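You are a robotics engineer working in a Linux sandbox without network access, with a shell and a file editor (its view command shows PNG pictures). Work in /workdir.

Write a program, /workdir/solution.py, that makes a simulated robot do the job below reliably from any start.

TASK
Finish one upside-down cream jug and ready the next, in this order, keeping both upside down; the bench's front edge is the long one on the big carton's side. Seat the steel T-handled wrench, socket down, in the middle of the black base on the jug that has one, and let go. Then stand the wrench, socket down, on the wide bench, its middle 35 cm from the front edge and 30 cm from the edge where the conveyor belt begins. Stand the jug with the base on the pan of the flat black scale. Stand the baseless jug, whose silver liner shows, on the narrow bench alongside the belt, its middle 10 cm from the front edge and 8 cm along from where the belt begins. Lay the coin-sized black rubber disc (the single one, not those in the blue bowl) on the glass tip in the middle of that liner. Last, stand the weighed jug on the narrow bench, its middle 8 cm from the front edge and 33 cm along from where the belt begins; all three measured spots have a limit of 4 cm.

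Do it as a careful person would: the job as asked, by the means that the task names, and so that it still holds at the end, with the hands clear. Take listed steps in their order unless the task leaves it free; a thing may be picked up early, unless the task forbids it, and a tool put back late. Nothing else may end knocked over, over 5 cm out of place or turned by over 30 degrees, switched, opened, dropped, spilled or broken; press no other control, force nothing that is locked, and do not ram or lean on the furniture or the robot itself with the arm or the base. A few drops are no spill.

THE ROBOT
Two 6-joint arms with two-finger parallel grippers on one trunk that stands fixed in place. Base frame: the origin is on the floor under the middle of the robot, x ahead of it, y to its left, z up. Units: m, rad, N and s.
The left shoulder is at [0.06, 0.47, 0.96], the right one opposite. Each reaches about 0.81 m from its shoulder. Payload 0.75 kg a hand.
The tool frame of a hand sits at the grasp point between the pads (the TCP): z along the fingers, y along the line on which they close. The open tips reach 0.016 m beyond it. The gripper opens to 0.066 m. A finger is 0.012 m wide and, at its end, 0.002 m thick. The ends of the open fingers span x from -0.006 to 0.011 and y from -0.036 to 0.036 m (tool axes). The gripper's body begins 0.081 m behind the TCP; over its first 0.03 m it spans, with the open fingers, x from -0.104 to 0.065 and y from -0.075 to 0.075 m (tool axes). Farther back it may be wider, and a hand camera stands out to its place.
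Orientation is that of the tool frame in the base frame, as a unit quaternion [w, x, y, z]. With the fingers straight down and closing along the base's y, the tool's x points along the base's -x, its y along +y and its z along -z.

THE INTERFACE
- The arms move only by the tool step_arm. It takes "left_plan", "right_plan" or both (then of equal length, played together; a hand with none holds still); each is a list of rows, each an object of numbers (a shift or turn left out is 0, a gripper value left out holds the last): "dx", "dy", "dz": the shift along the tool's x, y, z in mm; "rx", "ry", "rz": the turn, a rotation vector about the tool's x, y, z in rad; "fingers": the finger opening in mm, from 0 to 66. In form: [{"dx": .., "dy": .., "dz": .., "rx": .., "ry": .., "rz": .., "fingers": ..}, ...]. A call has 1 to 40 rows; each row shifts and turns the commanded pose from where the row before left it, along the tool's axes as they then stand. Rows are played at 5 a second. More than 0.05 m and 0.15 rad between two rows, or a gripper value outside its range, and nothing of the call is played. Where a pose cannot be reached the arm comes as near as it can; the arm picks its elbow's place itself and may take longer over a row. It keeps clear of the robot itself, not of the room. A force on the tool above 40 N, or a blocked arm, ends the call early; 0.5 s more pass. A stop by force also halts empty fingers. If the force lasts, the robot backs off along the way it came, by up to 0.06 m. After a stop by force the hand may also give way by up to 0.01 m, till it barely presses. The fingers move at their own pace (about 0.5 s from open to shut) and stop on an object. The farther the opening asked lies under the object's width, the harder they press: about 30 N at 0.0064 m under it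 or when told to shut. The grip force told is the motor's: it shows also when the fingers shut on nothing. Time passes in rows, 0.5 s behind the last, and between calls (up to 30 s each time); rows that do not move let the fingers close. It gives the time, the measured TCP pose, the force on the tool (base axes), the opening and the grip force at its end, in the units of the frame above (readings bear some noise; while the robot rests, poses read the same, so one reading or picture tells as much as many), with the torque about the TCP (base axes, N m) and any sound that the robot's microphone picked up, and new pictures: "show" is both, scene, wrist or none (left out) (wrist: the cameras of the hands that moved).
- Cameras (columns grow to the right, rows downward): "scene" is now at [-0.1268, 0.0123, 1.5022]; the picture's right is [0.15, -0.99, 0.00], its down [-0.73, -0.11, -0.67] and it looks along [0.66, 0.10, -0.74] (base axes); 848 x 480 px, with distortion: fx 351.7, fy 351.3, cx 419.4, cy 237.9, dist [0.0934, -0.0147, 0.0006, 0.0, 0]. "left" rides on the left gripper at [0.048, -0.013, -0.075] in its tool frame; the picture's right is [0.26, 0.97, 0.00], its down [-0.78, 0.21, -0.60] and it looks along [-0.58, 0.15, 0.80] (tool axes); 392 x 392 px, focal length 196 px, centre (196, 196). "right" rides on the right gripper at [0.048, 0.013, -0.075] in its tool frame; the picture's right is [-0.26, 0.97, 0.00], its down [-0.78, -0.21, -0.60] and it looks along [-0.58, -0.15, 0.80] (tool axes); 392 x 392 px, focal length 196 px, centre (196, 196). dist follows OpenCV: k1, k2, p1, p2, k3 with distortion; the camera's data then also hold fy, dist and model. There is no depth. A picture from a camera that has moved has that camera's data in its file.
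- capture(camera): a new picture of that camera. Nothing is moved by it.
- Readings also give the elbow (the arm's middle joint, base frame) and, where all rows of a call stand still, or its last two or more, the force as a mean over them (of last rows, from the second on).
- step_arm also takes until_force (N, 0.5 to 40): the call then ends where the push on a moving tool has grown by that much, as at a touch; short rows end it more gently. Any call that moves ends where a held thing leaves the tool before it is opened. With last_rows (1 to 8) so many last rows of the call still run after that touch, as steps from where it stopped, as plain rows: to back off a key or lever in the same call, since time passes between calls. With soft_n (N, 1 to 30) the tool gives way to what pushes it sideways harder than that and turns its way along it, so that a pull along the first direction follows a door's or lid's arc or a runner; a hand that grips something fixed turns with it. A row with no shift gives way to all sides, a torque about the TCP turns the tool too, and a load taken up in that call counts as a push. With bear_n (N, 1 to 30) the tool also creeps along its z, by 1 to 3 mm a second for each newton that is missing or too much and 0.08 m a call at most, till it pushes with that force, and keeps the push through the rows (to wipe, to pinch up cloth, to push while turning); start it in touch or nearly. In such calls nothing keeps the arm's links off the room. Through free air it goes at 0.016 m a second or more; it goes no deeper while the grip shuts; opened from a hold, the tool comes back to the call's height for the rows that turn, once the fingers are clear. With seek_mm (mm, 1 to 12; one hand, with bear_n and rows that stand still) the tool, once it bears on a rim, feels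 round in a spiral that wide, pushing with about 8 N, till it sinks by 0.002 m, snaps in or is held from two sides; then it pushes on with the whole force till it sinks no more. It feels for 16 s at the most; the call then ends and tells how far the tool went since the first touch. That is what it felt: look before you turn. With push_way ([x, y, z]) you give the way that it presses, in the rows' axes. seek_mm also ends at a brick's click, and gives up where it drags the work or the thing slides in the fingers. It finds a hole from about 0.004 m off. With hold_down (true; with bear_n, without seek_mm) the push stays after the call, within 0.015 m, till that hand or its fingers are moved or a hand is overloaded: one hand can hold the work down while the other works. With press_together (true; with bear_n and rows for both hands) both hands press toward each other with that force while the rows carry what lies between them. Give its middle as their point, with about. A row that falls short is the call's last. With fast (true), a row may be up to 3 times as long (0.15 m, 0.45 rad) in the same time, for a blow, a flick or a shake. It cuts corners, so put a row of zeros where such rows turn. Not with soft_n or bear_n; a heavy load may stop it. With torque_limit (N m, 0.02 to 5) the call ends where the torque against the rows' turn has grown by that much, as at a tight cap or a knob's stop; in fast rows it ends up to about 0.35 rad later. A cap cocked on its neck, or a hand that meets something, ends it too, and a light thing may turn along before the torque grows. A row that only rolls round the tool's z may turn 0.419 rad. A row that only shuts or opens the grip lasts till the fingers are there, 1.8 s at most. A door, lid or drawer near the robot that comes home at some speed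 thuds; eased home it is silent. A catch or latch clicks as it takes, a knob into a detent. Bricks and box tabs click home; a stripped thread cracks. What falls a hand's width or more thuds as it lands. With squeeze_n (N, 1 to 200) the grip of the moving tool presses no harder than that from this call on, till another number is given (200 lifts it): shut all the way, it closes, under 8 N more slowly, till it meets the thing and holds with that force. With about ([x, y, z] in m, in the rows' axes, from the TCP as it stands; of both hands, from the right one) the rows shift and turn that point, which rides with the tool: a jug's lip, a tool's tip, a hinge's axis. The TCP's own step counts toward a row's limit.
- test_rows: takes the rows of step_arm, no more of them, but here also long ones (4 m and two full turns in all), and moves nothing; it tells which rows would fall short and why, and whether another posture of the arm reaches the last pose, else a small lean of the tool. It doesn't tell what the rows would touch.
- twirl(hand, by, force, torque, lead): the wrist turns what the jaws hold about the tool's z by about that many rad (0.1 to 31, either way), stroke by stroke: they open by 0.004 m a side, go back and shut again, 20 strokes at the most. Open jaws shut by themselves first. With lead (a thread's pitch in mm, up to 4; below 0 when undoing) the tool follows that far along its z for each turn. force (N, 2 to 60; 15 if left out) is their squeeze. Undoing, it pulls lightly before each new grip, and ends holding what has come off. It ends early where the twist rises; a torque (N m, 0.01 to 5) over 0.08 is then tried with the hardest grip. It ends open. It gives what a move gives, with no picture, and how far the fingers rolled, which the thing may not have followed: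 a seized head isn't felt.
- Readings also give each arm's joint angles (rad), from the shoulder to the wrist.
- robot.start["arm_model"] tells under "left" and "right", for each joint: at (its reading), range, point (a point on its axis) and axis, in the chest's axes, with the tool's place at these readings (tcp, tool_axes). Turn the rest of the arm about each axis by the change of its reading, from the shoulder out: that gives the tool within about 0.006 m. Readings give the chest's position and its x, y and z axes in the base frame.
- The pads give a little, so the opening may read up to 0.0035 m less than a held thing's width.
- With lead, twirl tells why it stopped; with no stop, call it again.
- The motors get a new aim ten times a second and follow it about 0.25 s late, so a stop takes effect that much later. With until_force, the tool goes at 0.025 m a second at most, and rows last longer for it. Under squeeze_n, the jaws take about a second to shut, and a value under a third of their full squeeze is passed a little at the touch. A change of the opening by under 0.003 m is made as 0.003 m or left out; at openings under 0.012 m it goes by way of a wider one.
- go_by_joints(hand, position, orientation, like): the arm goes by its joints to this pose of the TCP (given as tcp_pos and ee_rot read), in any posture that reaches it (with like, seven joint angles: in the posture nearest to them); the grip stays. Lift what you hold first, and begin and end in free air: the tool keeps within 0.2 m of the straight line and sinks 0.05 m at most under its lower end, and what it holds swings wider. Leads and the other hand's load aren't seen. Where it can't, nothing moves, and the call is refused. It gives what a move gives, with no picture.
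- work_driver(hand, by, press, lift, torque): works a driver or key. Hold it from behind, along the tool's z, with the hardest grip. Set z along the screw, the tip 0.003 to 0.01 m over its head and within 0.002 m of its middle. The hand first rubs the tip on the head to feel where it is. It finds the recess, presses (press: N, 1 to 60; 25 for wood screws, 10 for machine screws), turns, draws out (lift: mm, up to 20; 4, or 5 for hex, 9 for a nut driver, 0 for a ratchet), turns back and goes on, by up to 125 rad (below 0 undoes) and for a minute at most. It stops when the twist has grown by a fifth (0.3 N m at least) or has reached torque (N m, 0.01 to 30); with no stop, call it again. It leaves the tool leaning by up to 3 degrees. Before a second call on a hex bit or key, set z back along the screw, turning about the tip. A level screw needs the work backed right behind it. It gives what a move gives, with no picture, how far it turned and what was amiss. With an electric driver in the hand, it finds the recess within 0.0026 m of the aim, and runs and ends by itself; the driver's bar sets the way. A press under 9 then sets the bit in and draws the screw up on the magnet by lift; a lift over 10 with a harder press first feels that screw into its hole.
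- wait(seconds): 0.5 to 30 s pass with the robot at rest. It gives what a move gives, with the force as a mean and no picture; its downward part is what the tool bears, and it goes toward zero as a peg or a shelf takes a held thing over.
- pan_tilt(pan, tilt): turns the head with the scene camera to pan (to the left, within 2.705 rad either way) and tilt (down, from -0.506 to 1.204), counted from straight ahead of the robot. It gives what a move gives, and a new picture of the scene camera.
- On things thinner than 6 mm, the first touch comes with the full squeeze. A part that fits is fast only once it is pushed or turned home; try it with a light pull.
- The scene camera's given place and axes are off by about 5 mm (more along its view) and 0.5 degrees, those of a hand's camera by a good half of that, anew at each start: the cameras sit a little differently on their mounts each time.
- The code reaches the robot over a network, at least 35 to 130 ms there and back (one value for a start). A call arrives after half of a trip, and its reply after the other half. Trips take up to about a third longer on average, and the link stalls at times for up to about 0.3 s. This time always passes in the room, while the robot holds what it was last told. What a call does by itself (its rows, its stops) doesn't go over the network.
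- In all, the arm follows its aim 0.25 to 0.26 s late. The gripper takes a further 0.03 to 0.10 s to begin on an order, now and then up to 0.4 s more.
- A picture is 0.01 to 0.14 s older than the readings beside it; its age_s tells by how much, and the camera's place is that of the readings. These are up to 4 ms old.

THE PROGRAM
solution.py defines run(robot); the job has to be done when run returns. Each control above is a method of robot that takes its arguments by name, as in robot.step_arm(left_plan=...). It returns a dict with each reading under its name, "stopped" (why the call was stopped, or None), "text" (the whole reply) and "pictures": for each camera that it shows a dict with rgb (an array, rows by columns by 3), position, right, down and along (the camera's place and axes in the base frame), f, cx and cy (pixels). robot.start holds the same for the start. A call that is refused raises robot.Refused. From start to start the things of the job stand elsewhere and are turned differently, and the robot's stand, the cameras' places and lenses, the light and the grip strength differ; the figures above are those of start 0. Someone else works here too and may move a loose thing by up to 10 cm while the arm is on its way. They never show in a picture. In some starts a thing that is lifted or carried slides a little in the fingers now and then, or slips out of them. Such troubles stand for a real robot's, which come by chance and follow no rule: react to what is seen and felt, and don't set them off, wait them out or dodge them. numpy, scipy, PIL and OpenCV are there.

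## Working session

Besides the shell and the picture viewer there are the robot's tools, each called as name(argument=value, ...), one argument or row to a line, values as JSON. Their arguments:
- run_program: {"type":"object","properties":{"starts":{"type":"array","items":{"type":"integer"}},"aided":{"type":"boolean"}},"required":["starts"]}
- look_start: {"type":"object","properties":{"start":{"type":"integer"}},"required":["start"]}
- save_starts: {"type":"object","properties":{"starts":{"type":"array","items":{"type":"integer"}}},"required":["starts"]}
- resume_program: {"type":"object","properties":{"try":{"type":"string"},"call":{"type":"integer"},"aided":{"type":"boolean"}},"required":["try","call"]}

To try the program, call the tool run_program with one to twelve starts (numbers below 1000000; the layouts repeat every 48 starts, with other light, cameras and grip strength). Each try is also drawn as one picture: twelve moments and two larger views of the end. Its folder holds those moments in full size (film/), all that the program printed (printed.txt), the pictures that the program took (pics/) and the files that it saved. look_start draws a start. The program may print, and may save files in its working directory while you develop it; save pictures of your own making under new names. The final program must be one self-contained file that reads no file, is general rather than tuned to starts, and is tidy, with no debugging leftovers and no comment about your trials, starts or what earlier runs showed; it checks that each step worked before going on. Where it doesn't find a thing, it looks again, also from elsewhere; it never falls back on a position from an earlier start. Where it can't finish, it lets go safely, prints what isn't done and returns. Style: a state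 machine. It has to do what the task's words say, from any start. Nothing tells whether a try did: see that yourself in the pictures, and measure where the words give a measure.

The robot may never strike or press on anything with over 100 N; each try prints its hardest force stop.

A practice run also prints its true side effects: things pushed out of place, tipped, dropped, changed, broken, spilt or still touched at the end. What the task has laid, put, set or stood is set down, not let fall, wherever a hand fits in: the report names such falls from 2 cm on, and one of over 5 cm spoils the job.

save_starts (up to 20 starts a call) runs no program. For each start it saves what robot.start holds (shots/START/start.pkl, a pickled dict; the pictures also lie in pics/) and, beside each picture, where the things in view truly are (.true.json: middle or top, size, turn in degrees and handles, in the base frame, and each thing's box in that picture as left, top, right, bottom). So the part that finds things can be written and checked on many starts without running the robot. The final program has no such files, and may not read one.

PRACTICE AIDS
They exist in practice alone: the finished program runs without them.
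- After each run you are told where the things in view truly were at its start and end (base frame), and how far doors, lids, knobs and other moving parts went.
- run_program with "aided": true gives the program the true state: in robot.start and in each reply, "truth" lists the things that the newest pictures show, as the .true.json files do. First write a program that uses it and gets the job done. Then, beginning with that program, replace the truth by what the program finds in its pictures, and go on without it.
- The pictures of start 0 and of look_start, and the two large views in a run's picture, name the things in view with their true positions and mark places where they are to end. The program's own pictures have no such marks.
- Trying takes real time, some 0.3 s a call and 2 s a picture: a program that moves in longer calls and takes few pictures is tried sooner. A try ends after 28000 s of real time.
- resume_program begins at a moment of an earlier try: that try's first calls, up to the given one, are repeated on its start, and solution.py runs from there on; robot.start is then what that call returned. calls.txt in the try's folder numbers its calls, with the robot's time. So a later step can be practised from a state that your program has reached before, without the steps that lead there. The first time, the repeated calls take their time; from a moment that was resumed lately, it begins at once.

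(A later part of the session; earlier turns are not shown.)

```bash
cd /workdir; cat src/p3*.py src/p4*.py
```

```text
# ---------------------------------------------------------------- the arms

SIDE = {"left": 1, "right": -1}
UPPER_ARM, UPPER_BEND, FOREARM, HAND = 0.30585, 0.196, 0.3, 0.1997
LIMITS = np.array([[-3.054, 3.054], [-1.815, 1.221], [0.035, 3.106], [-3.054, 3.054], [-1.832, 2.199], [-3.054, 3.054]])
WIDE_OPEN = 0.066
HIGH = 1.1                     # of the TCP, for travelling over the things


def rot_y(angle):
    c, s = np.cos(angle), np.sin(angle)
    return np.array([[c, 0, s], [0, 1, 0], [-s, 0, c]])


def rot_z(angle):
    c, s = np.cos(angle), np.sin(angle)
    return np.array([[c, -s, 0], [s, c, 0], [0, 0, 1]])


class Chain:
    """The kinematics of one arm."""

    def __init__(self, hand):
        self.shoulder = np.array([0.06, 0.47 * SIDE[hand], 0.96])
        self.mirror = np.where([1, 0, 0, 1, 0, 1], -SIDE[hand], 1.0)

    def links(self, q):
        """The elbow, the wrist and the tool's pose."""
        swivel, shoulder, elbow, roll, bend, spin = q * self.mirror
        elbow_at = self.shoulder + UPPER_ARM * (rot_z(swivel) @ rot_y(shoulder + UPPER_BEND))[:, 2]
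        forearm = rot_z(swivel) @ rot_y(shoulder + elbow)
        wrist_at = elbow_at + FOREARM * forearm[:, 2]
        R = forearm @ rot_z(roll) @ rot_y(bend) @ rot_z(spin)
        return elbow_at, wrist_at, Pose(wrist_at + HAND * R[:, 2], R)

    def forward(self, q):
        return self.links(q)[2]

    def stretch(self, q):
        return length(self.links(q)[1] - self.shoulder)

    def reach(self, q):
        return length((self.forward(q).p - self.shoulder)[:2])

    def levers(self, q, point=np.zeros(3)):
        """How a point of the tool moves with each joint."""
        return (np.array([self.forward(q + 1e-4 * e).put(point) for e in np.eye(6)]) - self.forward(q).put(point)) / 1e-4

    def inverse(self, pose, near=None):
        """Joint angles with the elbow up, or None beyond reach; near picks the wrist's posture."""
        wrist = pose.p - HAND * pose.R[:, 2] - self.shoulder
        d = length(wrist)
        if not 0.12 < d < UPPER_ARM + FOREARM - 0.002:
            return None
        swivel, slope = bearing(wrist), np.arctan2(length(wrist[:2]), wrist[2])
        shoulder = slope - np.arccos((UPPER_ARM ** 2 + d * d - FOREARM ** 2) / (2 * UPPER_ARM * d)) - UPPER_BEND
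        pitch = slope + np.arccos((FOREARM ** 2 + d * d - UPPER_ARM ** 2) / (2 * FOREARM * d))
        M = (rot_z(swivel) @ rot_y(pitch)).T @ pose.R
        roll, bend, spin = bearing(M[:, 2]), np.arccos(np.clip(M[2, 2], -1, 1)), np.arctan2(M[2, 1], -M[2, 0])
        ways = np.array([[swivel, shoulder, pitch - shoulder, roll, bend, spin],
                         [swivel, shoulder, pitch - shoulder, wrap(roll + np.pi), -bend, wrap(spin + np.pi)]]) * self.mirror
        if near is None:
            return min(ways, key=lambda q: abs(q[3]))
        ways[:, 3::2] = near[3::2] + wrap(ways[:, 3::2] - near[3::2])
        return min(ways, key=lambda q: np.abs(q - near).sum())


def margin(q):
    return -1.0 if q is None else min((q - LIMITS[:, 0]).min(), (LIMITS[:, 1] - q).min())


def eased(duration):
    t = np.linspace(0, 1, int(duration * 7.5) + 3)[1:]
    return t * t * (3 - 2 * t)


class Link:
    """The robot and its latest readings."""

    def __init__(self, robot):
        self.robot = robot
        self.now = dict(robot.start)

    def call(self, name, **arguments):
        try:
            reply = getattr(self.robot, name)(**arguments)
        except self.robot.Refused as refusal:
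            raise Refusal(f"{name} was refused: {refusal}") from refusal
        self.now.update(reply)
        return reply


class Arm(Chain):
    """Moves one arm so that the tool, not only its command, follows a path.

    Each joint trails its command by a dead band of friction. The band's middle is learnt from the
    readings, and the command leads the joint by half the band. The tool's true axes differ from the
    read ones by a skew, which is learnt from how upright things look to the hand's camera."""

    BODY = np.vstack([grid([-0.028, 0.028], np.linspace(-0.075, 0.075, 7), [-0.081, -0.112]),
                      grid([-0.104, -0.065], [-0.022, 0.022], [-0.095, -0.125]),
                      grid([0.062], [-0.026, 0.026], [-0.065, -0.095]),
                      grid([-0.03, 0.03], [-0.025, 0.025], [-0.15, -0.2])])

    def __init__(self, link, hand):
        super().__init__(hand)
        self.link, self.hand = link, hand
        self.aim = self.forward(self.joints())
        self.sag = np.zeros(6)
        self.skew = np.eye(3)
        self.mount = None
        self.offset = np.zeros(3)  # where this hand finds things, less where the head finds them
        self.load = None           # what it holds

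    def read(self, name):
        return self.link.now[f"{self.hand}_{name}"]

    def joints(self):
        """The joint angles, made finer by the reading of the TCP."""
        q = np.delete(np.array(self.read("joint angles"), float), 2)
        return q + np.linalg.lstsq(self.levers(q).T, self.read("tcp_pos") - self.forward(q).p, rcond=0.1)[0]

    def read_pose(self):
        return self.forward(self.joints())

    def width(self):
        return self.read("gripper_width")

    def holds(self):
        return bool(self.load) and self.width() > 0.4 * self.load.width

    def is_laden(self):
        return bool(self.load) and not isinstance(self.load.shape, Disc)

    def is_taxed(self, q):
        """Whether the friction of shoulder and elbow passes for a hard push if one lifts while the other sinks."""
        return self.stretch(q) > (0.51 if self.is_laden() else 0.575)

    def tool(self, q=None):
        pose = self.read_pose() if q is None else self.forward(q)
        return Pose(pose.p, pose.R @ self.skew)

    def solve(self, tool, near=None):
        return self.inverse(Pose(tool.p, tool.R @ self.skew.T), near)

    def strain(self, tool):
        """How awkward a pose is: near a joint's limit, at full stretch or with a straight wrist."""
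        q = self.solve(tool)
        if margin(q) < 0.06:
            return np.inf
        stretch = self.stretch(q)
        return (4 * max(0.3 - margin(q), 0) + 30 * max(stretch - 0.52, 0) + 200 * max(stretch - 0.58, 0)
                + 4 * max(0.35 - abs(q[4]), 0) * (0.5 + abs(q[3])) + 40 * max(0.2 - abs(q[4]), 0)
                + 0.3 * q[3] ** 2 + 0.05 * q[5] ** 2)

    def level(self, thing):
        """Corrects the skew by a thing that is known to be upright, and gives that thing's corrected pose."""
        tool = self.tool()
        skew = turn_of(self.read_pose().R.T @ turn(-thing.tilt()) @ tool.R)
        self.skew = turn(skew * min(1.0, 0.14 / max(length(skew), 1e-6)))
        return self.tool() @ tool.inverse() @ thing

    def body(self, q):
        """Points on the hand and the forearm."""
        elbow, wrist, _ = self.links(q)
        forearm = np.linspace(elbow, wrist, 7) - 0.035 * UP
        return np.vstack([self.tool(q).put(self.BODY), forearm])

    def friction(self, q):
        """Middle and half width of each joint's dead band."""
        _, wrist, tool = self.links(q)
        reach = length(((tool.p + wrist) / 2 - self.shoulder)[:2])
        middle = self.sag + np.array([0, 0.005 + 0.03 * reach, 0.003, 0, 0.001, 0])
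        if self.is_laden():
            middle += self.reach(q) * np.array([0, 0.03, 0.006, 0, 0, 0])
        return middle, np.array([0.003, 0.002 + 0.039 * reach, 0.008, 0.0025, 0.0045, 0.003])

    def lag(self):
        q = self.joints()
        commanded = self.inverse(self.aim, q)
        return self.friction(q)[0] if commanded is None else np.clip(q - commanded, -0.08, 0.08)

    def call(self, name, **arguments):
        reply = self.link.call(name, **arguments)
        if reply["stopped"]:
            self.aim = self.read_pose()
            kind = Overload if "force" in reply["stopped"] else Trouble
            raise kind(f"the {self.hand} arm was stopped: {reply['stopped']}")
        return reply

    def send(self, poses, fingers=None, rest=0, **options):
        rows = []
        for pose in poses:
            step = self.aim.inverse() @ pose
            spin = turn_of(step.R)
            parts = int(max(length(step.p) / 0.045, length(spin) / 0.14)) + 1
            for k in range(parts):
                shift = turn(spin * k / parts).T @ step.p * 1000 / parts
                rows.append(dict(zip(("dx", "dy", "dz", "rx", "ry", "rz"), np.r_[shift, spin / parts].tolist())))
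            self.aim = pose
        rows += [{"dx": 0.0} for _ in range(rest)]
        if fingers is not None:
            rows[0]["fingers"] = float(fingers * 1000)
        for first in range(0, len(rows), 40):
            reply = self.call("step_arm", **{self.hand + "_plan": rows[first:first + 40]}, **options)
            if "out of reach" in reply["text"]:
                self.aim = self.read_pose()
                self.reset()
                raise Trouble(f"the {self.hand} arm fell short")
        return reply

    def by_joints(self, q):
        q = q - self.friction(q)[0]
        pose = self.forward(q)
        self.call("go_by_joints", hand=self.hand, position=pose.p.tolist(), like=np.insert(q, 2, 0.0).tolist(),
                  orientation=np.roll(Rotation.from_matrix(pose.R).as_quat(), 1).tolist())
        self.aim = pose

    def reset(self):
        """Makes the commanded pose known exactly, from which the rows are counted."""
        with suppress(Refusal):
            self.by_joints(self.joints())

    def relax(self):
        """Puts the command in the middle of the dead bands, so that the arm stays put when the fingers move."""
        q = self.joints()
        self.send([self.forward(q - self.friction(q)[0])])

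    def follow(self, path, **options):
        """Plays a path, and resumes it after a stop that the joints' friction may have caused."""
        for _ in range(3):
            try:
                return self.play(self.stairs(path), **options)
            except Overload:
                q = self.joints()
                if not self.is_taxed(q) or (self.load and not self.holds()):
                    raise
                path = path[np.argmin(length(np.array(path) - q)):]
                path = self.swung(q, path[0], 0.08) + path[1:]
        return self.play(self.stairs(path), **options)

    def stairs(self, path):
        """The path with a taxed shoulder and elbow taking turns where they would work against each other."""
        points, rows = np.array([self.joints(), *path]), []
        steps = np.diff(points, axis=0)[:, 1:3] * [0.6, 0.35]
        rise = 0.02 if self.load and isinstance(self.load.shape, Jug) else 0.04
        for opposed, part in groupby(range(len(path)), lambda k: steps[k].prod() < 0 and self.is_taxed(path[k])):
            part = list(part)
            if not opposed:
                rows += [path[k] for k in part]
                continue
            climbed = np.r_[0, np.cumsum(np.abs(steps[part]).min(1))]
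            marks = np.linspace(0, climbed[-1], int(climbed[-1] / rise) + 2)
            corners = np.column_stack([np.interp(marks, climbed, joint) for joint in points[part[0]:part[-1] + 2].T])
            for a, b in zip(corners, corners[1:]):
                top = (a + b) / 2
                lifted = top[1:3] - np.minimum(a, b)[1:3]
                top += [0, *-lifted, 0, lifted.sum() * np.cos(top[3]), 0]
                rows += self.swung(a, top, 0.08) + self.swung(top, b, 0.08)
        return rows

    def play(self, path, **options):
        """Plays a list of joint angles, one a row. A taxed shoulder or elbow that rests leans the other's way."""
        before, lag = self.joints(), self.lag()
        q, way, poses = before, np.zeros(6), []
        for goal in path:
            moving = np.abs(goal - q) > 0.0015
            way, q = np.where(moving, np.sign(goal - q), way), np.where(moving, goal, q)
            if moving[1] != moving[2] and self.is_taxed(goal):
                way[1:3] = way[1:3] @ moving[1:3] * np.where(moving[1:3], 1, [0.9, 1.2])
            middle, half = self.friction(goal)
            lag = np.where(way == 0, lag, middle - way * half)
            poses.append(self.forward(goal - lag))
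        reply = self.send(poses, **options)
        lag, (middle, half) = self.lag(), self.friction(path[-1])
        slid = (self.joints() - before) * way > 0.004
        self.sag += 0.5 * (np.where(slid, lag + way * half, np.clip(middle, lag - half, lag + half)) - middle)
        return reply

    def swing(self, path, **options):
        """Follows a path in free air. Rows cannot take the wrist through its straight posture; the joints can."""
        for bent, part in groupby(range(len(path)), lambda k: abs(path[k][4]) > 0.17):
            part = list(part)
            if not bent:
                with suppress(Refusal):
                    self.by_joints(path[min(part[-1] + 1, len(path) - 1)])
                    continue
            self.follow([path[k] for k in part], **options)

    def straight(self, q, tools, speed):
        """Joint angles from q along straight lines through the tool poses, or None."""
        poses = [self.tool(q), *tools]
        legs = [(a, b.p - a.p, turn_of(a.R.T @ b.R)) for a, b in zip(poses, poses[1:])]
        ends = np.cumsum([max(length(shift), length(spin) / 5, 1e-4) / speed for _, shift, spin in legs])
        path = []
        for s in np.interp(eased(ends[-1]) * ends[-1], np.r_[0, ends], np.arange(len(legs) + 1)):
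            k = min(int(s), len(legs) - 1)
            start, shift, spin = legs[k]
            before, q = q, self.solve(Pose(start.p + shift * (s - k), start.R @ turn(spin * (s - k))), q)
            if margin(q) < 0.01 or np.abs(q - before).max() > 0.5:
                return None
            path.append(q)
        return path

    def swung(self, q, goal, speed):
        """Joint angles from q to the goal's, each joint going evenly."""
        duration = np.max(np.abs(goal - q) * [0.5, 0.5, 0.4, 0.2, 0.25, 0.2]) / speed
        return [q + (goal - q) * s for s in eased(duration)]

    def move(self, *tools, speed=0.12, **options):
        path = self.straight(self.joints(), tools, speed)
        if path is None:
            raise Trouble(f"the {self.hand} arm cannot reach {np.round(tools[-1].p, 2)}")
        return self.follow(path, **options)

    def rise(self, height):
        self.move(self.tool().shifted(height * UP), speed=0.05)
        if self.is_taxed(self.joints()):
            self.relax()

    def inch(self, shift, lip=-1.0):
        """Shifts the load finely: sideways by swivel and wrist and, while it is true sideways, down by the shoulder.

        The joints move in jerks, so each step goes by the readings. The last part of the way, as long as lip,
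        is not steered. It ends where the load is held up."""
        foot, q, way = self.load.pose.p, self.joints(), np.zeros(6)
        goal, command = self.tool().put(foot) + shift, q - self.lag()
        for _ in range(30):
            before, q = q, self.joints()
            miss, levers = goal - self.tool(q).put(foot), self.levers(q, self.skew @ foot)
            need, (middle, half) = np.zeros(6), self.friction(q)
            if -miss[2] > lip:
                need[[0, 4]] = np.linalg.solve(levers[[0, 4], :2].T, miss[:2])
            aside, lead = np.abs(need) * length(levers), command - q + middle
            pushed = np.sign(need) * (aside > 0.0006)
            if shift[2] < 0 and miss[2] < -0.001 and lead[1] < half[1] + 0.014 and aside.max() < 0.001:
                pushed[1], need[1] = 1, miss[2] / levers[1, 2]
            if not pushed.any() and not way.any():
                return
            lead = np.maximum(pushed * lead, 0.4 * half) + np.clip(0.6 * np.abs(need), 0.0015, 0.004)
            held = command - np.where(way == 0, q - before, 0.004 * way)
            command, way = np.where(pushed == 0, held, q - middle + pushed * lead), pushed
            self.send([self.forward(command)])

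    def settle(self, tool, within):
        for _ in range(4):
            miss = self.tool().inverse() @ tool
            if length(miss.p) < within and length(turn_of(miss.R)) < 10 * within:
                break
            self.move(tool, speed=0.04)

    def touch_down(self, press, most):
        """Sinks in small steps till the tool stays behind its command by press more than it did in the air."""
        start, least = self.aim.p[2], np.inf
        self.move(self.tool().shifted(-0.003 * UP), speed=0.02)
        while start - self.aim.p[2] < most + press + 0.03:
            behind = self.read_pose().p[2] - self.aim.p[2]
            least = min(least, behind)
            if behind - least > press or self.read("wrist_force")[2] > 18:
                return True
            self.send([self.aim.shifted(-0.003 * UP)])
        return False

    def grip(self, opening, force=200):
        self.send([], fingers=opening, rest=6, squeeze_n=force)
        return self.width()

    def picture(self):
        return self.send([], rest=1, show="wrist")["pictures"].get(self.hand) or \
            self.link.call("capture", camera=self.hand)["pictures"][self.hand]

    def look(self):
        picture, tool = self.picture(), self.tool()
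        return View(picture, tool @ self.mount).without((Fingers(self.width()), tool))


# ---------------------------------------------------------------- ways of holding the things

class Hold(NamedTuple):
    tool: Pose       # in the thing's frame
    opening: float   # of the fingers on the way in and out
    widths: tuple    # least and most that they may read when shut on it
    cost: float
    force: float = 200.0


class Load(NamedTuple):
    name: str
    shape: Shape
    hold: Hold
    pose: Pose       # in the tool's frame
    origin: Pose     # where it was taken
    width: float     # of the fingers on it
    sag: np.ndarray  # of the arm without it
    is_clear: bool = True    # whether the last picture showed how it sits


def backed(tool, distance):
    return tool.shifted(-distance * tool.R[:, 2])


def pinch(point, yaw, lean, x=0.004):
    """Fingers down with their tips at the point: the tips' middle, or the place x on them."""
    tool = fingers_down(point, yaw, lean)
    return tool.shifted(-tool.R @ [x, 0.0, 0.016])


def wrench_holds():
    """On the rod: from above at its middle, or from the side next to the socket."""
    for yaw in (0.0, np.pi):
        for lean in (0.25, 0.35, 0.5):
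            tool = fingers_down(Wrench.ROD_HEIGHT * UP, yaw, lean)
            yield Hold(tool.shifted(-tool.R @ [0.002, 0.0, -0.005]), 0.03, (0.004, 0.012), 2 * abs(lean - 0.35))
        for side, slant, lean in grid([1, -1], np.linspace(-0.45, 0.45, 7), [1.0, 1.1, 1.2, 1.3]):
            rod, z = heading(yaw), fingers_down(np.zeros(3), yaw + side * np.pi / 2 + slant, lean).R[:, 2]
            y = unit(np.cross(rod, z))
            tool = Pose(0.055 * rod + Wrench.ROD_HEIGHT * UP + 0.003 * z, np.column_stack([np.cross(y, z), y, z]))
            yield Hold(tool, 0.04, (0.004, 0.012), 2 + 2 * abs(slant) + 6 * abs(1.2 - lean))


def rim_holds(radius, depth, azimuths, opening, widths):
    """Across a ring or a wall, the fingers leaning along it."""
    for azimuth, side, lean in grid(azimuths, [1, -1], [0.0, 0.15, 0.3, 0.45, 0.6]):
        tool = pinch(radius * heading(azimuth) + depth * UP, azimuth + side * np.pi / 2, lean)
        yield Hold(tool, opening, widths, 10 * (lean - 0.1) ** 2)


def disc_holds():
    """Lightly across its rim, for the rubber gives, with the tips' lower corners beside its middle."""
    for yaw, lean in grid(np.arange(24) * np.pi / 12, [0.1, 0.2, 0.3, 0.45, 0.6]):
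        yield Hold(pinch(np.zeros(3), yaw, lean, 0.008), 0.042, (0.019, 0.031), 12 * (lean - 0.22) ** 2, 5.0)


HOLDS = {
    "wrench": list(wrench_holds()),
    "based": list(rim_holds(0.048, BasedJug.SEAT + 0.003, [np.pi / 4 + k * np.pi / 2 + d for k in range(4)
                                                             for d in (-0.3, 0.0, 0.3)], 0.044, (0.017, 0.027))),
    "baseless": list(rim_holds(0.074, Jug.top - 0.03, np.arange(1, 16) * np.pi / 8, 0.036, (0.0012, 0.008))),
    "disc": list(disc_holds()),
}
```

```bash
cd /workdir; grep -n "lay_disc" runs/028_start6/out.txt | head; grep -n "lay_disc" runs/028_start2/out.txt | head; grep -n "lay_disc" runs/028_start12/out.txt | head; cat dev/stub.py
```

```text
139:#180 lay_disc t=361.3 socket w [639. 288. 756.] y-110 t0 z0.72; based va [ 546. -193.  859.] y74 t0 z0.738; baseless [413. -82. 841.] y-6 t0 z0.72; rubber t [ 380. -260.  724.] y-90 t0 z0.72
252:#395 lay_disc t=568.2 socket w [639. 288. 756.] y-110 t0 z0.72; based va [ 546. -193.  859.] y74 t0 z0.738; baseless [413. -82. 841.] y-6 t0 z0.72; rubber t [389. -77. 952.] y-91 t22 z0.942
154:#168 lay_disc t=351.0 socket w [698. 368. 756.] y-81 t0 z0.72; based va [ 601. -150.  859.] y76 t0 z0.738; baseless [459. -37. 841.] y-2 t0 z0.72; rubber t [ 430. -210.  724.] y-90 t0 z0.72
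212:#248 lay_disc t=447.5 socket w [698. 368. 756.] y-81 t0 z0.72; based va [ 601. -150.  859.] y76 t0 z0.738; baseless [459. -37. 841.] y-2 t0 z0.72; rubber t [427. -32. 952.] y-103 t26 z0.941
239:#271 lay_disc t=502.1 socket w [698. 368. 756.] y-81 t0 z0.72; based va [ 601. -150.  859.] y76 t0 z0.738; baseless [459. -37. 841.] y-2 t0 z0.72; rubber t [430. -30. 952.] y-108 t26 z0.94
346:#484 lay_disc t=749.6 socket w [698. 368. 756.] y-81 t0 z0.72; based va [ 601. -150.  859.] y76 t0 z0.738; baseless [459. -37. 841.] y-2 t0 z0.72; rubber t [450. -53. 945.] y-118 t15 z0.937
443:#712 lay_disc t=989.3 socket w [698. 368. 756.] y-81 t0 z0.72; based va [ 601. -150.  859.] y76 t0 z0.738; baseless [460. -36. 841.] y-1 t0 z0.72; rubber t [443. -33. 952.] y-121 t26 z0.939
470:#735 lay_disc t=1039.1 socket w [698. 368. 756.] y-81 t0 z0.72; based va [ 601. -150.  859.] y76 t0 z0.738; baseless [461. -36. 841.] y-2 t0 z0.72; rubber t [446. -36. 951.] y-128 t25 z0.939
577:#960 lay_disc t=1299.1 socket w [698. 368. 756.] y-81 t0 z0.72; based va [ 601. -150.  859.] y76 t0 z0.738; baseless [461. -36. 841.] y-3 t0 z0.72; rubber t [ 392.  -90. 1122.] y-136 t79 z1.102
603:#987 lay_disc t=1354.0 socket w [698. 368. 756.] y-81 t0 z0.72; based va [ 601. -150.  859.] y76 t0 z0.738; baseless [461. -36. 841.] y-3 t0 z0.72; rubber t [484.  -6. 927.] y16 t164 z0.919
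631:#1024 lay_disc t=1420.3 socket w [698. 368. 756.] y-81 t0 z0.72; based va [ 601. -150.  859.] y76 t0 z0.738; baseless [463. -32. 841.] y-7 t0 z0.72; rubber t [488.  -3. 927.] y15 t166 z0.919
652:#1031 lay_disc t=1445.0 socket w [698. 368. 756.] y-81 t0 z0.72; based va [ 601. -150.  859.] y76 t0 z0.738; baseless [463. -32. 841.] y-7 t0 z0.72; rubber t [488.  -3. 927.] y15 t166 z0.919
138:#176 lay_disc t=377.1 socket w [707. 296. 756.] y-98 t0 z0.72; based va [ 588. -192.  859.] y70 t0 z0.738; baseless [462. -86. 841.] y-6 t0 z0.72; rubber t [ 430. -260.  724.] y-90 t0 z0.72
155:#192 lay_disc t=406.2 socket w [707. 296. 756.] y-98 t0 z0.72; based va [ 588. -192.  859.] y70 t0 z0.738; baseless [462. -86. 841.] y-6 t0 z0.72; rubber t [ 431. -257.  724.] y-93 t0 z0.72
174:#210 lay_disc t=442.3 socket w [707. 296. 756.] y-98 t0 z0.72; based va [ 588. -192.  859.] y70 t0 z0.738; baseless [462. -86. 841.] y-6 t0 z0.72; rubber t [ 432. -257.  724.] y-92 t0 z0.72
214:#263 lay_disc t=519.1 socket w [707. 296. 756.] y-98 t0 z0.72; based va [ 588. -192.  859.] y70 t0 z0.738; baseless [462. -86. 841.] y-6 t0 z0.72; rubber t [438. -83. 948.] y-87 t0 z0.944
import sys, os, time, traceback
sys.path.insert(0,'/workdir/dev')
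import importlib, job, rec, draw
import numpy as np, cv2
from job import *
def instrument(R):
    np.set_printoptions(linewidth=200,suppress=True,precision=1)
    os.makedirs('ov',exist_ok=True)
    NAMES={'BasedJug':'based vacuum jug','BaselessJug':'baseless vacuum jug','WrenchedJug':'based vacuum jug','Wrench':'socket wrench','Disc':'rubber tip guard'}
    depth=[0]; cnt=[0]; STATE=[""]
    def log(tag,view,shape,seen,near):
        n=type(shape).__name__; hand=view.rgb.shape[1]<500
        print(f'  #{R.n} {tag} {"H" if hand else "S"} {n}', 'NONE near' if not seen else f'{seen.share:.2f}/{seen.count}',(seen.pose if seen else near).p*1000,'' if not seen else f'yaw {np.degrees(seen.pose.yaw()):.1f} tilt {np.degrees(seen.pose.tilt()[:2])} d {(seen.pose.put(shape.top*UP)-near.put(shape.top*UP))*1000}')
        if hand and n!='Fingers':
            R.note('see',n=R.n,how=tag,shape=n,cam=tuple(view.pose),free=np.packbits(view.free),near=tuple(near),seen=seen and (tuple(seen.pose),seen.share,seen.count),state=STATE[0])
        if n!='Bench' or not seen:
            cnt[0]+=1; cv2.imwrite(f'ov/{R.n:03d}_{cnt[0]:03d}_{n}.jpg',draw.overlay(view,[(shape,seen.pose if seen else near)],2))
    f0,fit0=job.find,job.fit
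    def find(view,shape,near,*a,**k):
        depth[0]+=1; s=f0(view,shape,near,*a,**k); depth[0]-=1; log('find',view,shape,s,near); return s
    def fit(view,shape,pose,*a,**k):
        s=fit0(view,shape,pose,*a,**k)
        if not depth[0] and len(k.get('reaches',()))!=8: log('fit',view,shape,s,pose)
        return s
    fh0=job.find_held
    def find_held(view,shape,tool,last):
        depth[0]+=1; s=fh0(view,shape,tool,last); depth[0]-=1; log('held',view,shape,s,last); return s
    fr0=job.find_resting
    def find_resting(view,shape,seat):
        depth[0]+=1; s=fr0(view,shape,seat); depth[0]-=1; log('rest',view,shape,s,seat); return s
    job.find,job.fit,job.find_held,job.find_resting=find,fit,find_held,find_resting
    def axis(t): return upright(t['centre'],np.radians(t['yaw'])).put(np.array([-.025,0,-.121]))
    def true_miss(name,under):
        try:
            a=rec.thing(R.truth,NAMES[type(SHAPES[name]).__name__]); b=rec.thing(R.truth,NAMES[type(SHAPES[under]).__name__])
            d=np.array(a['centre'])-axis(b); d[2]=a['centre'][2]-a['size'][2]/2-b['foot_top_z'][0]-SHAPES[under].SEAT
            return f"true {d*1000} t{a['tilt']} dyaw {wrap(a['yaw']-b['yaw']-45,90)}"
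        except Exception as e: return 'true ?'

    def truth(only=None):
        out=[]
        for t in R.truth or []:
            if t['name'] in (NAMES.values() if only is None else [NAMES[type(SHAPES[only]).__name__]]) and 'centre' in t and t['centre'][0]<.8: out.append(f"{t['name'][:8]} {np.array(t['centre'])*1000} y{t['yaw']:.0f} t{t['tilt']} z{t['foot_top_z'][0]}")
        return '; '.join(out)
    def trace(cls,name,show=None):
        f=getattr(cls,name)
        def g(self,*a,**k):
            t=time.process_time(); n=R.n
            if show is None: STATE[0]=name; print(f'#{R.n} {name} t={R.last.get("clock")}',truth() if name in Job.STEPS else '')
            r=f(self,*a,**k)
            if show: print(f'  #{n}-{R.n} {name}',show(self,a,r),f'cpu {time.process_time()-t:.1f}')
            return r
        setattr(cls,name,g)
    for s in list(Job.STEPS)+['let_go']: trace(Job,s)
    def choice(s,a,r):
        if not r: return None
        arm,h,g=r; T=s.things[a[0]]@h.tool
        return f'{arm.hand} z {T.R[:,2].round(2).tolist()} p {T.p*1000} q {np.degrees(arm.solve(T))} dyaw {np.degrees(wrap(g.yaw()-s.things[a[0]].yaw())):.0f} q {np.degrees(arm.solve(g@h.tool))}'
    trace(Cell,'choose',choice)
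    trace(Job,'compare',lambda s,a,r:f'est {r[0].R@r[1].p*1000} {np.degrees(turn_of(r[1].R))} '+true_miss(a[0].load.name,JUG_OF[a[0].load.name]))
    trace(Job,'is_seated',lambda s,a,r:f'{r} '+true_miss(a[0],JUG_OF[a[0]]))
    trace(Arm,'inch',lambda s,a,r:f'{a[0]*1000} lead {(s.friction(s.joints())[0]-s.lag())*1000}')
    trace(Cell,'straddle_disc',lambda s,a,r:f'{(r@a[1].tool).local(a[0].tool().p)*1000}')
    ff0=job.find_fingers
    def find_fingers(p,*a):
        depth[0]+=1; s=ff0(p,*a); depth[0]-=1; print(f'  #{R.n} fingers {len(p)} {s.share:.2f} {s.pose.p*1000}'); return s
    job.find_fingers=find_fingers
    call0=Arm.call
    def call(s,n,**k):
        try: return call0(s,n,**k)
        except Trouble as t: print(f'  #{R.n} STOP stretch {s.stretch(s.joints()):.3f}',str(t)[:150]); raise
    Arm.call=call
    trace(Cell,'take',lambda s,a,r:f'w {a[0].width()*1000:.1f} off {a[0].offset*1000} skew {np.degrees(turn_of(a[0].skew))} held-nominal {(a[2].tool@a[0].load.pose).put(a[2].tool.p)*1000-a[2].tool.p*1000}')
    trace(Cell,'check_load',lambda s,a,r:f'w {a[0].width()*1000:.1f} '+truth(a[0].load.name))
    trace(Arm,'touch_down',lambda s,a,r:f'{r} lag {(s.read_pose().p-s.aim.p)*1000} F {s.read("wrist_force")}')
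    trace(Arm,'by_joints',lambda s,a,r:f'{np.degrees(a[0])} {np.degrees(s.joints())} t {R.last["clock"]}')
    trace(Cell,'calibrate',lambda s,a,r:a[0].mount.p*1000)
def run(robot):
    sys.stdout=open('out.txt','w',buffering=1)
    import shutil; shutil.copy('/workdir/dev/job.py','job.py')
    R=rec.Rec(robot); instrument(R)
    try: job.run(R)
    except Exception: traceback.print_exc(file=sys.stdout)
    print('calls',R.n,'clock',R.last.get('clock'))
    sys.stdout=sys.__stdout__
    print(''.join(l for l in open('out.txt') if l[0] not in ' #')[-700:])
```

```bash
cd /workdir; sed -n '139,252p' runs/028_start6/out.txt | grep -v ' S ' | cut -c1-190
```

```text
#180 lay_disc t=361.3 socket w [639. 288. 756.] y-110 t0 z0.72; based va [ 546. -193.  859.] y74 t0 z0.738; baseless [413. -82. 841.] y-6 t0 z0.72; rubber t [ 380. -260.  724.] y-90 t0 z0.72
  #180-180 is_seated False true [  -8.1 -180.6 -223. ] t0 dyaw -39.0 cpu 0.0
  #181-181 choose right z [0.08, 0.29, -0.96] p [ 379.  -264.   737.6] q [ 27.3  28.3 124.9  40.5  16.3 -86.5] dyaw -0 q [ 47.9  19.7  84.    5.7  59.5 -30.1] cpu 0.1
  #183 find H Disc 1.00/44 [ 374.8 -263.1  721.9] yaw 0.0 tilt [-0.1  0.2] d [-3.2 -5.2  5.6]
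  #185 find H Disc 0.97/70 [ 376.2 -263.1  721.1] yaw 0.0 tilt [0.3 0.5] d [ 1.4 -0.1 -0.8]
  #187 find H Disc 0.96/78 [ 376.9 -263.8  721.5] yaw 0.0 tilt [-0.2  0.4] d [ 0.6 -0.6  0.4]
  #192 find H Disc 0.94/85 [ 378.3 -264.4  721.1] yaw 0.0 tilt [-0.6  0.9] d [ 1.4 -0.6 -0.4]
  #186-192 straddle_disc [-1.9  1.1  0.6] cpu 0.2
  #181-193 take w 23.8 off [0.1 2.5 1.1] skew [-3.2  0.1  1.2] held-nominal [-0.5 -2.   1.2] cpu 0.5
  #195 held H Disc 0.86/66 [ 374.8 -265.7  749.7] yaw 0.3 tilt [-0.9  0.3] d [-0.3 -1.1 -0.8]
  #194-195 check_load w 23.8 rubber t [ 376. -262.  752.] y-92 t0 z0.748 cpu 0.1
  #197 held H Disc 0.79/61 [ 366.9 -155.6 1108.8] yaw -1.7 tilt [ 6.1 -5.7] d [0. 0. 0.]
  #197-197 check_load w 23.8 rubber t [ 367. -159. 1113.] y-93 t8 z1.106 cpu 0.7
  #197 find H BaselessJug 0.72/96 [380.6 -71.8 718.6] yaw -5.5 tilt [0.9 0.6] d [-2.9  7.3 -2.6]
  #196-197 compare est [-18.  -77.7 168.4] [ 5.3 -6.2 -0.9] true [-21.1 -79.6 166. ] t8 dyaw -42.0 cpu 2.1
  #199 held H Disc 0.86/66 [385.4 -78.3 983.3] yaw -0.7 tilt [-0.1  0.2] d [0. 0. 0.]
  #199-199 check_load w 23.8 rubber t [386. -80. 988.] y-92 t1 z0.984 cpu 0.0
  #199 find H BaselessJug 0.81/146 [386.5 -79.1 719. ] yaw -5.5 tilt [-0.2  0.3] d [ 2.6 -0.3  1.4]
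  #198-199 compare est [-2.3  0.2 41.3] [-0.1  0.2 -0.3] true [-2.1 -0.6 41. ] t1 dyaw -41.0 cpu 0.3
  #202 held H Disc 0.82/63 [389.3 -78.3 953.6] yaw -0.3 tilt [-0.2  0. ] d [-0. -0. -0.]
  #202-202 check_load w 23.8 rubber t [390. -79. 958.] y-92 t1 z0.954 cpu 0.0
  #202 find H BaselessJug 0.81/95 [387.  -79.9 719.1] yaw -5.5 tilt [-0.4  0.2] d [0.  0.1 0.2]
  #201-202 compare est [ 1.6  0.1 11.5] [-0.2  0.   0.1] true [ 1.9  0.4 11. ] t1 dyaw -41.0 cpu 0.1
  #202-217 inch [-1.6 -0.1 -0. ] lead [ 0.1 12.8  0.3 -4.   1.  -1.1] cpu 0.1
  #218 held H Disc 0.79/61 [388.  -78.3 951.1] yaw -0.3 tilt [-0.3  0.3] d [-0. -0. -0.]
  #218-218 check_load w 23.8 rubber t [388. -79. 956.] y-92 t1 z0.951 cpu 0.0
  #218 find H BaselessJug 0.78/90 [386.9 -79.8 719.2] yaw -5.5 tilt [-0.3  0.2] d [ 0.1 -0.   0. ]
  #217-218 compare est [0.2 0.1 9. ] [-0.3  0.3  0.1] true [-0.1  0.4  9. ] t1 dyaw -41.0 cpu 0.1
  #220 held H Disc 0.86/65 [386.6 -80.2 958.3] yaw -0.3 tilt [-0.4  0.2] d [-0.2 -0.5  0.6]
  #220-220 check_load w 23.8 rubber t [387. -81. 962.] y-92 t1 z0.958 cpu 0.0
  #220 find H BaselessJug 0.83/111 [387.2 -79.2 719.2] yaw -5.5 tilt [-0.2 -0. ] d [-0.8  0.1  0. ]
  #219-220 compare est [-0.5 -1.9 16.1] [-0.4  0.2  0.1] true [-1.1 -1.6 15. ] t1 dyaw -41.0 cpu 0.1
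  #220-226 inch [ 0.5  1.9 -0. ] lead [  0.7 -11.2  -1.5   2.5   6.   -0.6] cpu 0.0
  #227 held H Disc 0.83/63 [386.8 -78.  960.6] yaw -0.2 tilt [ 0.1 -0.4] d [-0.  0.  0.]
  #227-227 check_load w 23.8 rubber t [388. -79. 964.] y-92 t1 z0.96 cpu 0.0
  #227 find H BaselessJug 0.83/115 [387.3 -79.6 719.2] yaw -5.5 tilt [-0.3 -0. ] d [ 0.2 -0.2  0. ]
  #226-227 compare est [-0.5  0.6 18.4] [ 0.1 -0.4  0.2] true [-0.1  0.4 17. ] t1 dyaw -41.0 cpu 0.1
  #227-239 inch [  0.5  -0.6 -16.4] lead [ 1.9 15.9  0.7  2.6 -0.7  1.4] cpu 0.1
  #240 held H Disc 0.85/62 [386.9 -79.6 945.8] yaw -0.5 tilt [-7.9  1.9] d [-0.3 -0.4  1.4]
  #240-240 check_load w 23.8 rubber t [388. -79. 949.] y-92 t7 z0.943 cpu 0.6
  #240 find H BaselessJug 0.74/71 [386.3 -80.2 719. ] yaw -5.5 tilt [-0.5  0.4] d [ 0.7  0.6 -0.2]
  #239-240 compare est [-1.  -1.8  3.9] [-7.9  1.9  0. ] true [-0.1  0.4  2. ] t7 dyaw -41.0 cpu 0.7
  #243 held H Disc 0.88/64 [388.  -78.  957.2] yaw -0.4 tilt [ 0.2 -0.1] d [0. 0. 0.]
  #243-243 check_load w 23.8 rubber t [389. -78. 961.] y-92 t2 z0.956 cpu 0.0
  #243 find H BaselessJug 0.77/98 [387.5 -81.5 719. ] yaw -5.5 tilt [-0.8  0. ] d [-0.3 -0.4  0. ]
  #242-243 compare est [ 1.  -0.3 15.2] [ 0.2 -0.1 -0. ] true [ 0.9  1.4 14. ] t2 dyaw -41.0 cpu 0.1
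  #243-248 inch [-1.   0.3 -0. ] lead [ -2.1 -14.7   2.8   1.3  -0.7  -3.4] cpu 0.0
  #249 held H Disc 0.86/63 [387.2 -77.4 957.8] yaw -0.4 tilt [ 0.3 -0.2] d [0. 0. 0.]
  #249-249 check_load w 23.8 rubber t [389. -77. 961.] y-92 t2 z0.957 cpu 0.0
  #249 find H BaselessJug 0.78/100 [387.8 -81.3 719.2] yaw -5.5 tilt [-0.7 -0.1] d [-0.2 -0.   0.2]
  #248-249 compare est [ 0.3  0.4 15.6] [ 0.3 -0.2  0. ] true [ 0.9  2.4 14. ] t2 dyaw -41.0 cpu 0.1
  #249-267 inch [ -0.3  -0.4 -13.6] lead [ 0.2 25.   5.7 -4.3  1.7  2.6] cpu 0.1
  #268 held H Disc 0.47/34 [388.3 -76.  943.6] yaw -2.3 tilt [ 14.2 -10.7] d [-0.   1.4 -1.2]
  #268-268 check_load w 23.8 rubber t [390. -76. 953.] y-90 t25 z0.941 cpu 0.6
  #268 find H BaselessJug 0.76/71 [387.2 -80.8 719. ] yaw -5.5 tilt [-0.8  0.4] d [ 1.5  0.8 -0.2]
  #267-268 compare est [-0.9 -0.4  2.7] [-0.7  0.9  0. ] true [1.9 3.4 6. ] t25 dyaw -39.0 cpu 0.7
  #271 held H Disc 0.59/32 [388.1 -78.4 964.3] yaw -1.3 tilt [-11.3   9.8] d [-1.5  0.6  8.1]
  #271-271 check_load w 23.8 rubber t [392. -77. 964.] y-90 t24 z0.953 cpu 0.6
  #271 find H BaselessJug 0.82/98 [387.5 -81.6 719.1] yaw -5.5 tilt [-0.7  0.1] d [-0.8 -1.   0.1]
  #270-271 compare est [ 1.8  0.9 14. ] [-0.  -0.1 -0.2] true [ 3.9  2.4 17. ] t24 dyaw -39.0 cpu 0.7
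  #271-288 inch [-1.8 -0.9 -0. ] lead [-0.9 -8.5  2.2  2.2 -2.9  1.6] cpu 0.1
  #289 held H Disc 0.53/34 [392.3 -67.2 956.1] yaw -0.1 tilt [-11.3  -0.8] d [ 4.  12.6 -2. ]
  #289-289 check_load w 23.8 rubber t [390. -77. 966.] y-90 t25 z0.955 cpu 0.7
  #289 find H BaselessJug 0.76/99 [388.  -81.6 719. ] yaw -5.5 tilt [-0.7 -0.1] d [-0.2 -0.3 -0.1]
  #288-289 compare est [ 0.4  0.4 16. ] [-0.1 -0.1  0.1] true [ 1.9  2.4 19. ] t25 dyaw -39.0 cpu 0.8
  #289-302 inch [ -0.4  -0.4 -14. ] lead [-0.1 15.7  0.2 -3.2 -0.   1.6] cpu 0.1
  #303 held H Disc 0.51/37 [387.3 -80.6 946.1] yaw -1.1 tilt [13. -3.] d [-0.4 -1.6  1. ]
  #303-303 check_load w 23.8 rubber t [389. -77. 953.] y-89 t26 z0.942 cpu 0.6
  #303 find H BaselessJug 0.74/71 [387.2 -81.1 719. ] yaw -5.5 tilt [-0.7  0.3] d [ 0.9  0.7 -0. ]
  #302-303 compare est [-1.  -1.4  3. ] [-1.1  1.   0.1] true [0.9 2.4 6. ] t26 dyaw -38.0 cpu 0.7
  #306 held H Disc 0.55/33 [392.3 -71.2 958.7] yaw -0.4 tilt [-11.9   0.2] d [3.  6.1 2.6]
  #306-306 check_load w 23.8 rubber t [391. -75. 964.] y-90 t24 z0.953 cpu 0.7
  #306 find H BaselessJug 0.76/94 [387.4 -81.  719. ] yaw -5.5 tilt [-0.7  0.1] d [-0.7  0.1  0. ]
  #305-306 compare est [ 0.6  0.1 14. ] [ 0.2  0.  -0.1] true [ 2.9  4.4 17. ] t24 dyaw -39.0 cpu 0.8
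  #306-317 inch [ -0.6  -0.1 -12. ] lead [ 1.1 22.2 -7.4 -2.1  8.7  3.8] cpu 0.1
  #318 held H Disc 0.43/33 [389.  -75.5 942.7] yaw -1.0 tilt [13.  -2.9] d [ 0.   0.8 -2.1]
  #318-318 check_load w 23.8 rubber t [391. -75. 953.] y-90 t25 z0.941 cpu 0.8
  #318 find H BaselessJug 0.73/70 [387.3 -80.8 719.2] yaw -5.5 tilt [-0.8  0.3] d [0.7 0.3 0.1]
  #317-318 compare est [0.2 0.9 2.5] [-0.5  0.6 -0.1] true [2.9 4.4 6. ] t25 dyaw -39.0 cpu 0.9
  #321 held H Disc 0.49/29 [387.3 -71.6 960.1] yaw -0.9 tilt [-8.5  9.1] d [0.7 6.6 3.3]
  #321-321 check_load w 23.8 rubber t [389. -76. 965.] y-90 t24 z0.954 cpu 0.7
  #321 find H BaselessJug 0.76/97 [387.2 -81.4 719. ] yaw -5.5 tilt [-0.7  0. ] d [-1.3 -0.8 -0.2]
  #320-321 compare est [ 0.9  0.8 14.7] [ 0.3 -0.1 -0. ] true [ 0.9  3.4 18. ] t24 dyaw -39.0 cpu 0.8
  #321-344 inch [-0.9 -0.8 -0. ] lead [-0.9 -6.5  3.6  1.  -1.2 -1.7] cpu 0.1
  #345 held H Disc 0.62/37 [389.2 -69.7 959.9] yaw -0.4 tilt [-11.5   2.6] d [3.  9.2 0.6]
  #345-345 check_load w 23.8 rubber t [388. -77. 967.] y-90 t24 z0.956 cpu 0.7
  #345 find H BaselessJug 0.78/105 [388.5 -81.2 719.1] yaw -5.5 tilt [-0.6 -0.2] d [ 0.3 -0.1  0.1]
  #344-345 compare est [-0.   0.2 17.2] [ 0.3 -0.1  0. ] true [-0.1  2.4 20. ] t24 dyaw -39.0 cpu 0.8
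  #345-359 inch [  0.   -0.2 -15.2] lead [ 0.4 13.6  2.1  1.9  1.  -1.7] cpu 0.1
  #360 held H Disc 0.55/40 [386.9 -78.2 943.9] yaw -2.4 tilt [ 14.1 -10.4] d [-0.2  1.2 -1.2]
  #360-360 check_load w 23.8 rubber t [389. -78. 953.] y-90 t25 z0.942 cpu 0.6
  #360 find H BaselessJug 0.71/69 [387.1 -80.9 719.1] yaw -5.5 tilt [-0.6  0.3] d [ 0.6  0.2 -0.1]
  #359-360 compare est [-1.5 -1.6  2.9] [-0.9  1.1 -0.1] true [0.9 1.4 6. ] t25 dyaw -39.0 cpu 0.7
  #363 held H Disc 0.55/29 [389.2 -77.9 962.2] yaw -0.7 tilt [-12.1   6.4] d [-1.1  1.9  6.9]
  #363-363 check_load w 23.8 rubber t [392. -78. 964.] y-90 t24 z0.953 cpu 0.6
  #363 find H BaselessJug 0.81/96 [387.3 -81.6 718.9] yaw -5.5 tilt [-0.8  0.2] d [-0.2 -0.  -0.1]
  #362-363 compare est [ 1.2 -0.3 13.3] [-0.2 -0.1  0.1] true [ 3.9  1.4 17. ] t24 dyaw -39.0 cpu 0.7
  #363-368 inch [-1.2  0.3 -0. ] lead [  1.9 -14.9   3.9   5.5  -2.9 -11.5] cpu 0.0
  #369 held H Disc 0.53/34 [388.5 -72.  959.3] yaw -0.9 tilt [-9.   9.1] d [-0.4  7.3  2.9]
  #369-369 check_load w 23.8 rubber t [391. -77. 964.] y-90 t24 z0.954 cpu 0.6
  #369 find H BaselessJug 0.79/95 [387.3 -81.4 719.1] yaw -5.5 tilt [-0.6  0.1] d [-0.3 -0.3  0.1]
  #368-369 compare est [ 0.2  0.5 14.2] [-0.1 -0.2  0.1] true [ 2.9  2.4 17. ] t24 dyaw -39.0 cpu 0.7
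  #369-390 inch [ -0.2  -0.5 -12.2] lead [ 0.1 24.7  9.4 -7.7 -3.6  2.5] cpu 0.1
  #391 held H Disc 0.46/37 [391.3 -73.8 939.9] yaw -0.5 tilt [16.4 -0.2] d [ 2.3  4.1 -4.9]
  #391-391 check_load w 24.1 rubber t [391. -76. 953.] y-89 t25 z0.942 cpu 0.5
  #391 find H BaselessJug 0.74/70 [387.1 -81.  719. ] yaw -5.5 tilt [-0.8  0.4] d [ 1.   1.1 -0.1]
  #390-391 compare est [ 0.2 -0.8  2.7] [-0.8  1.   0.3] true [2.9 3.4 6. ] t25 dyaw -38.0 cpu 0.6
#395 lay_disc t=568.2 socket w [639. 288. 756.] y-110 t0 z0.72; based va [ 546. -193.  859.] y74 t0 z0.738; baseless [413. -82. 841.] y-6 t0 z0.72; rubber t [389. -77. 952.] y-91 t22 z0.942
```

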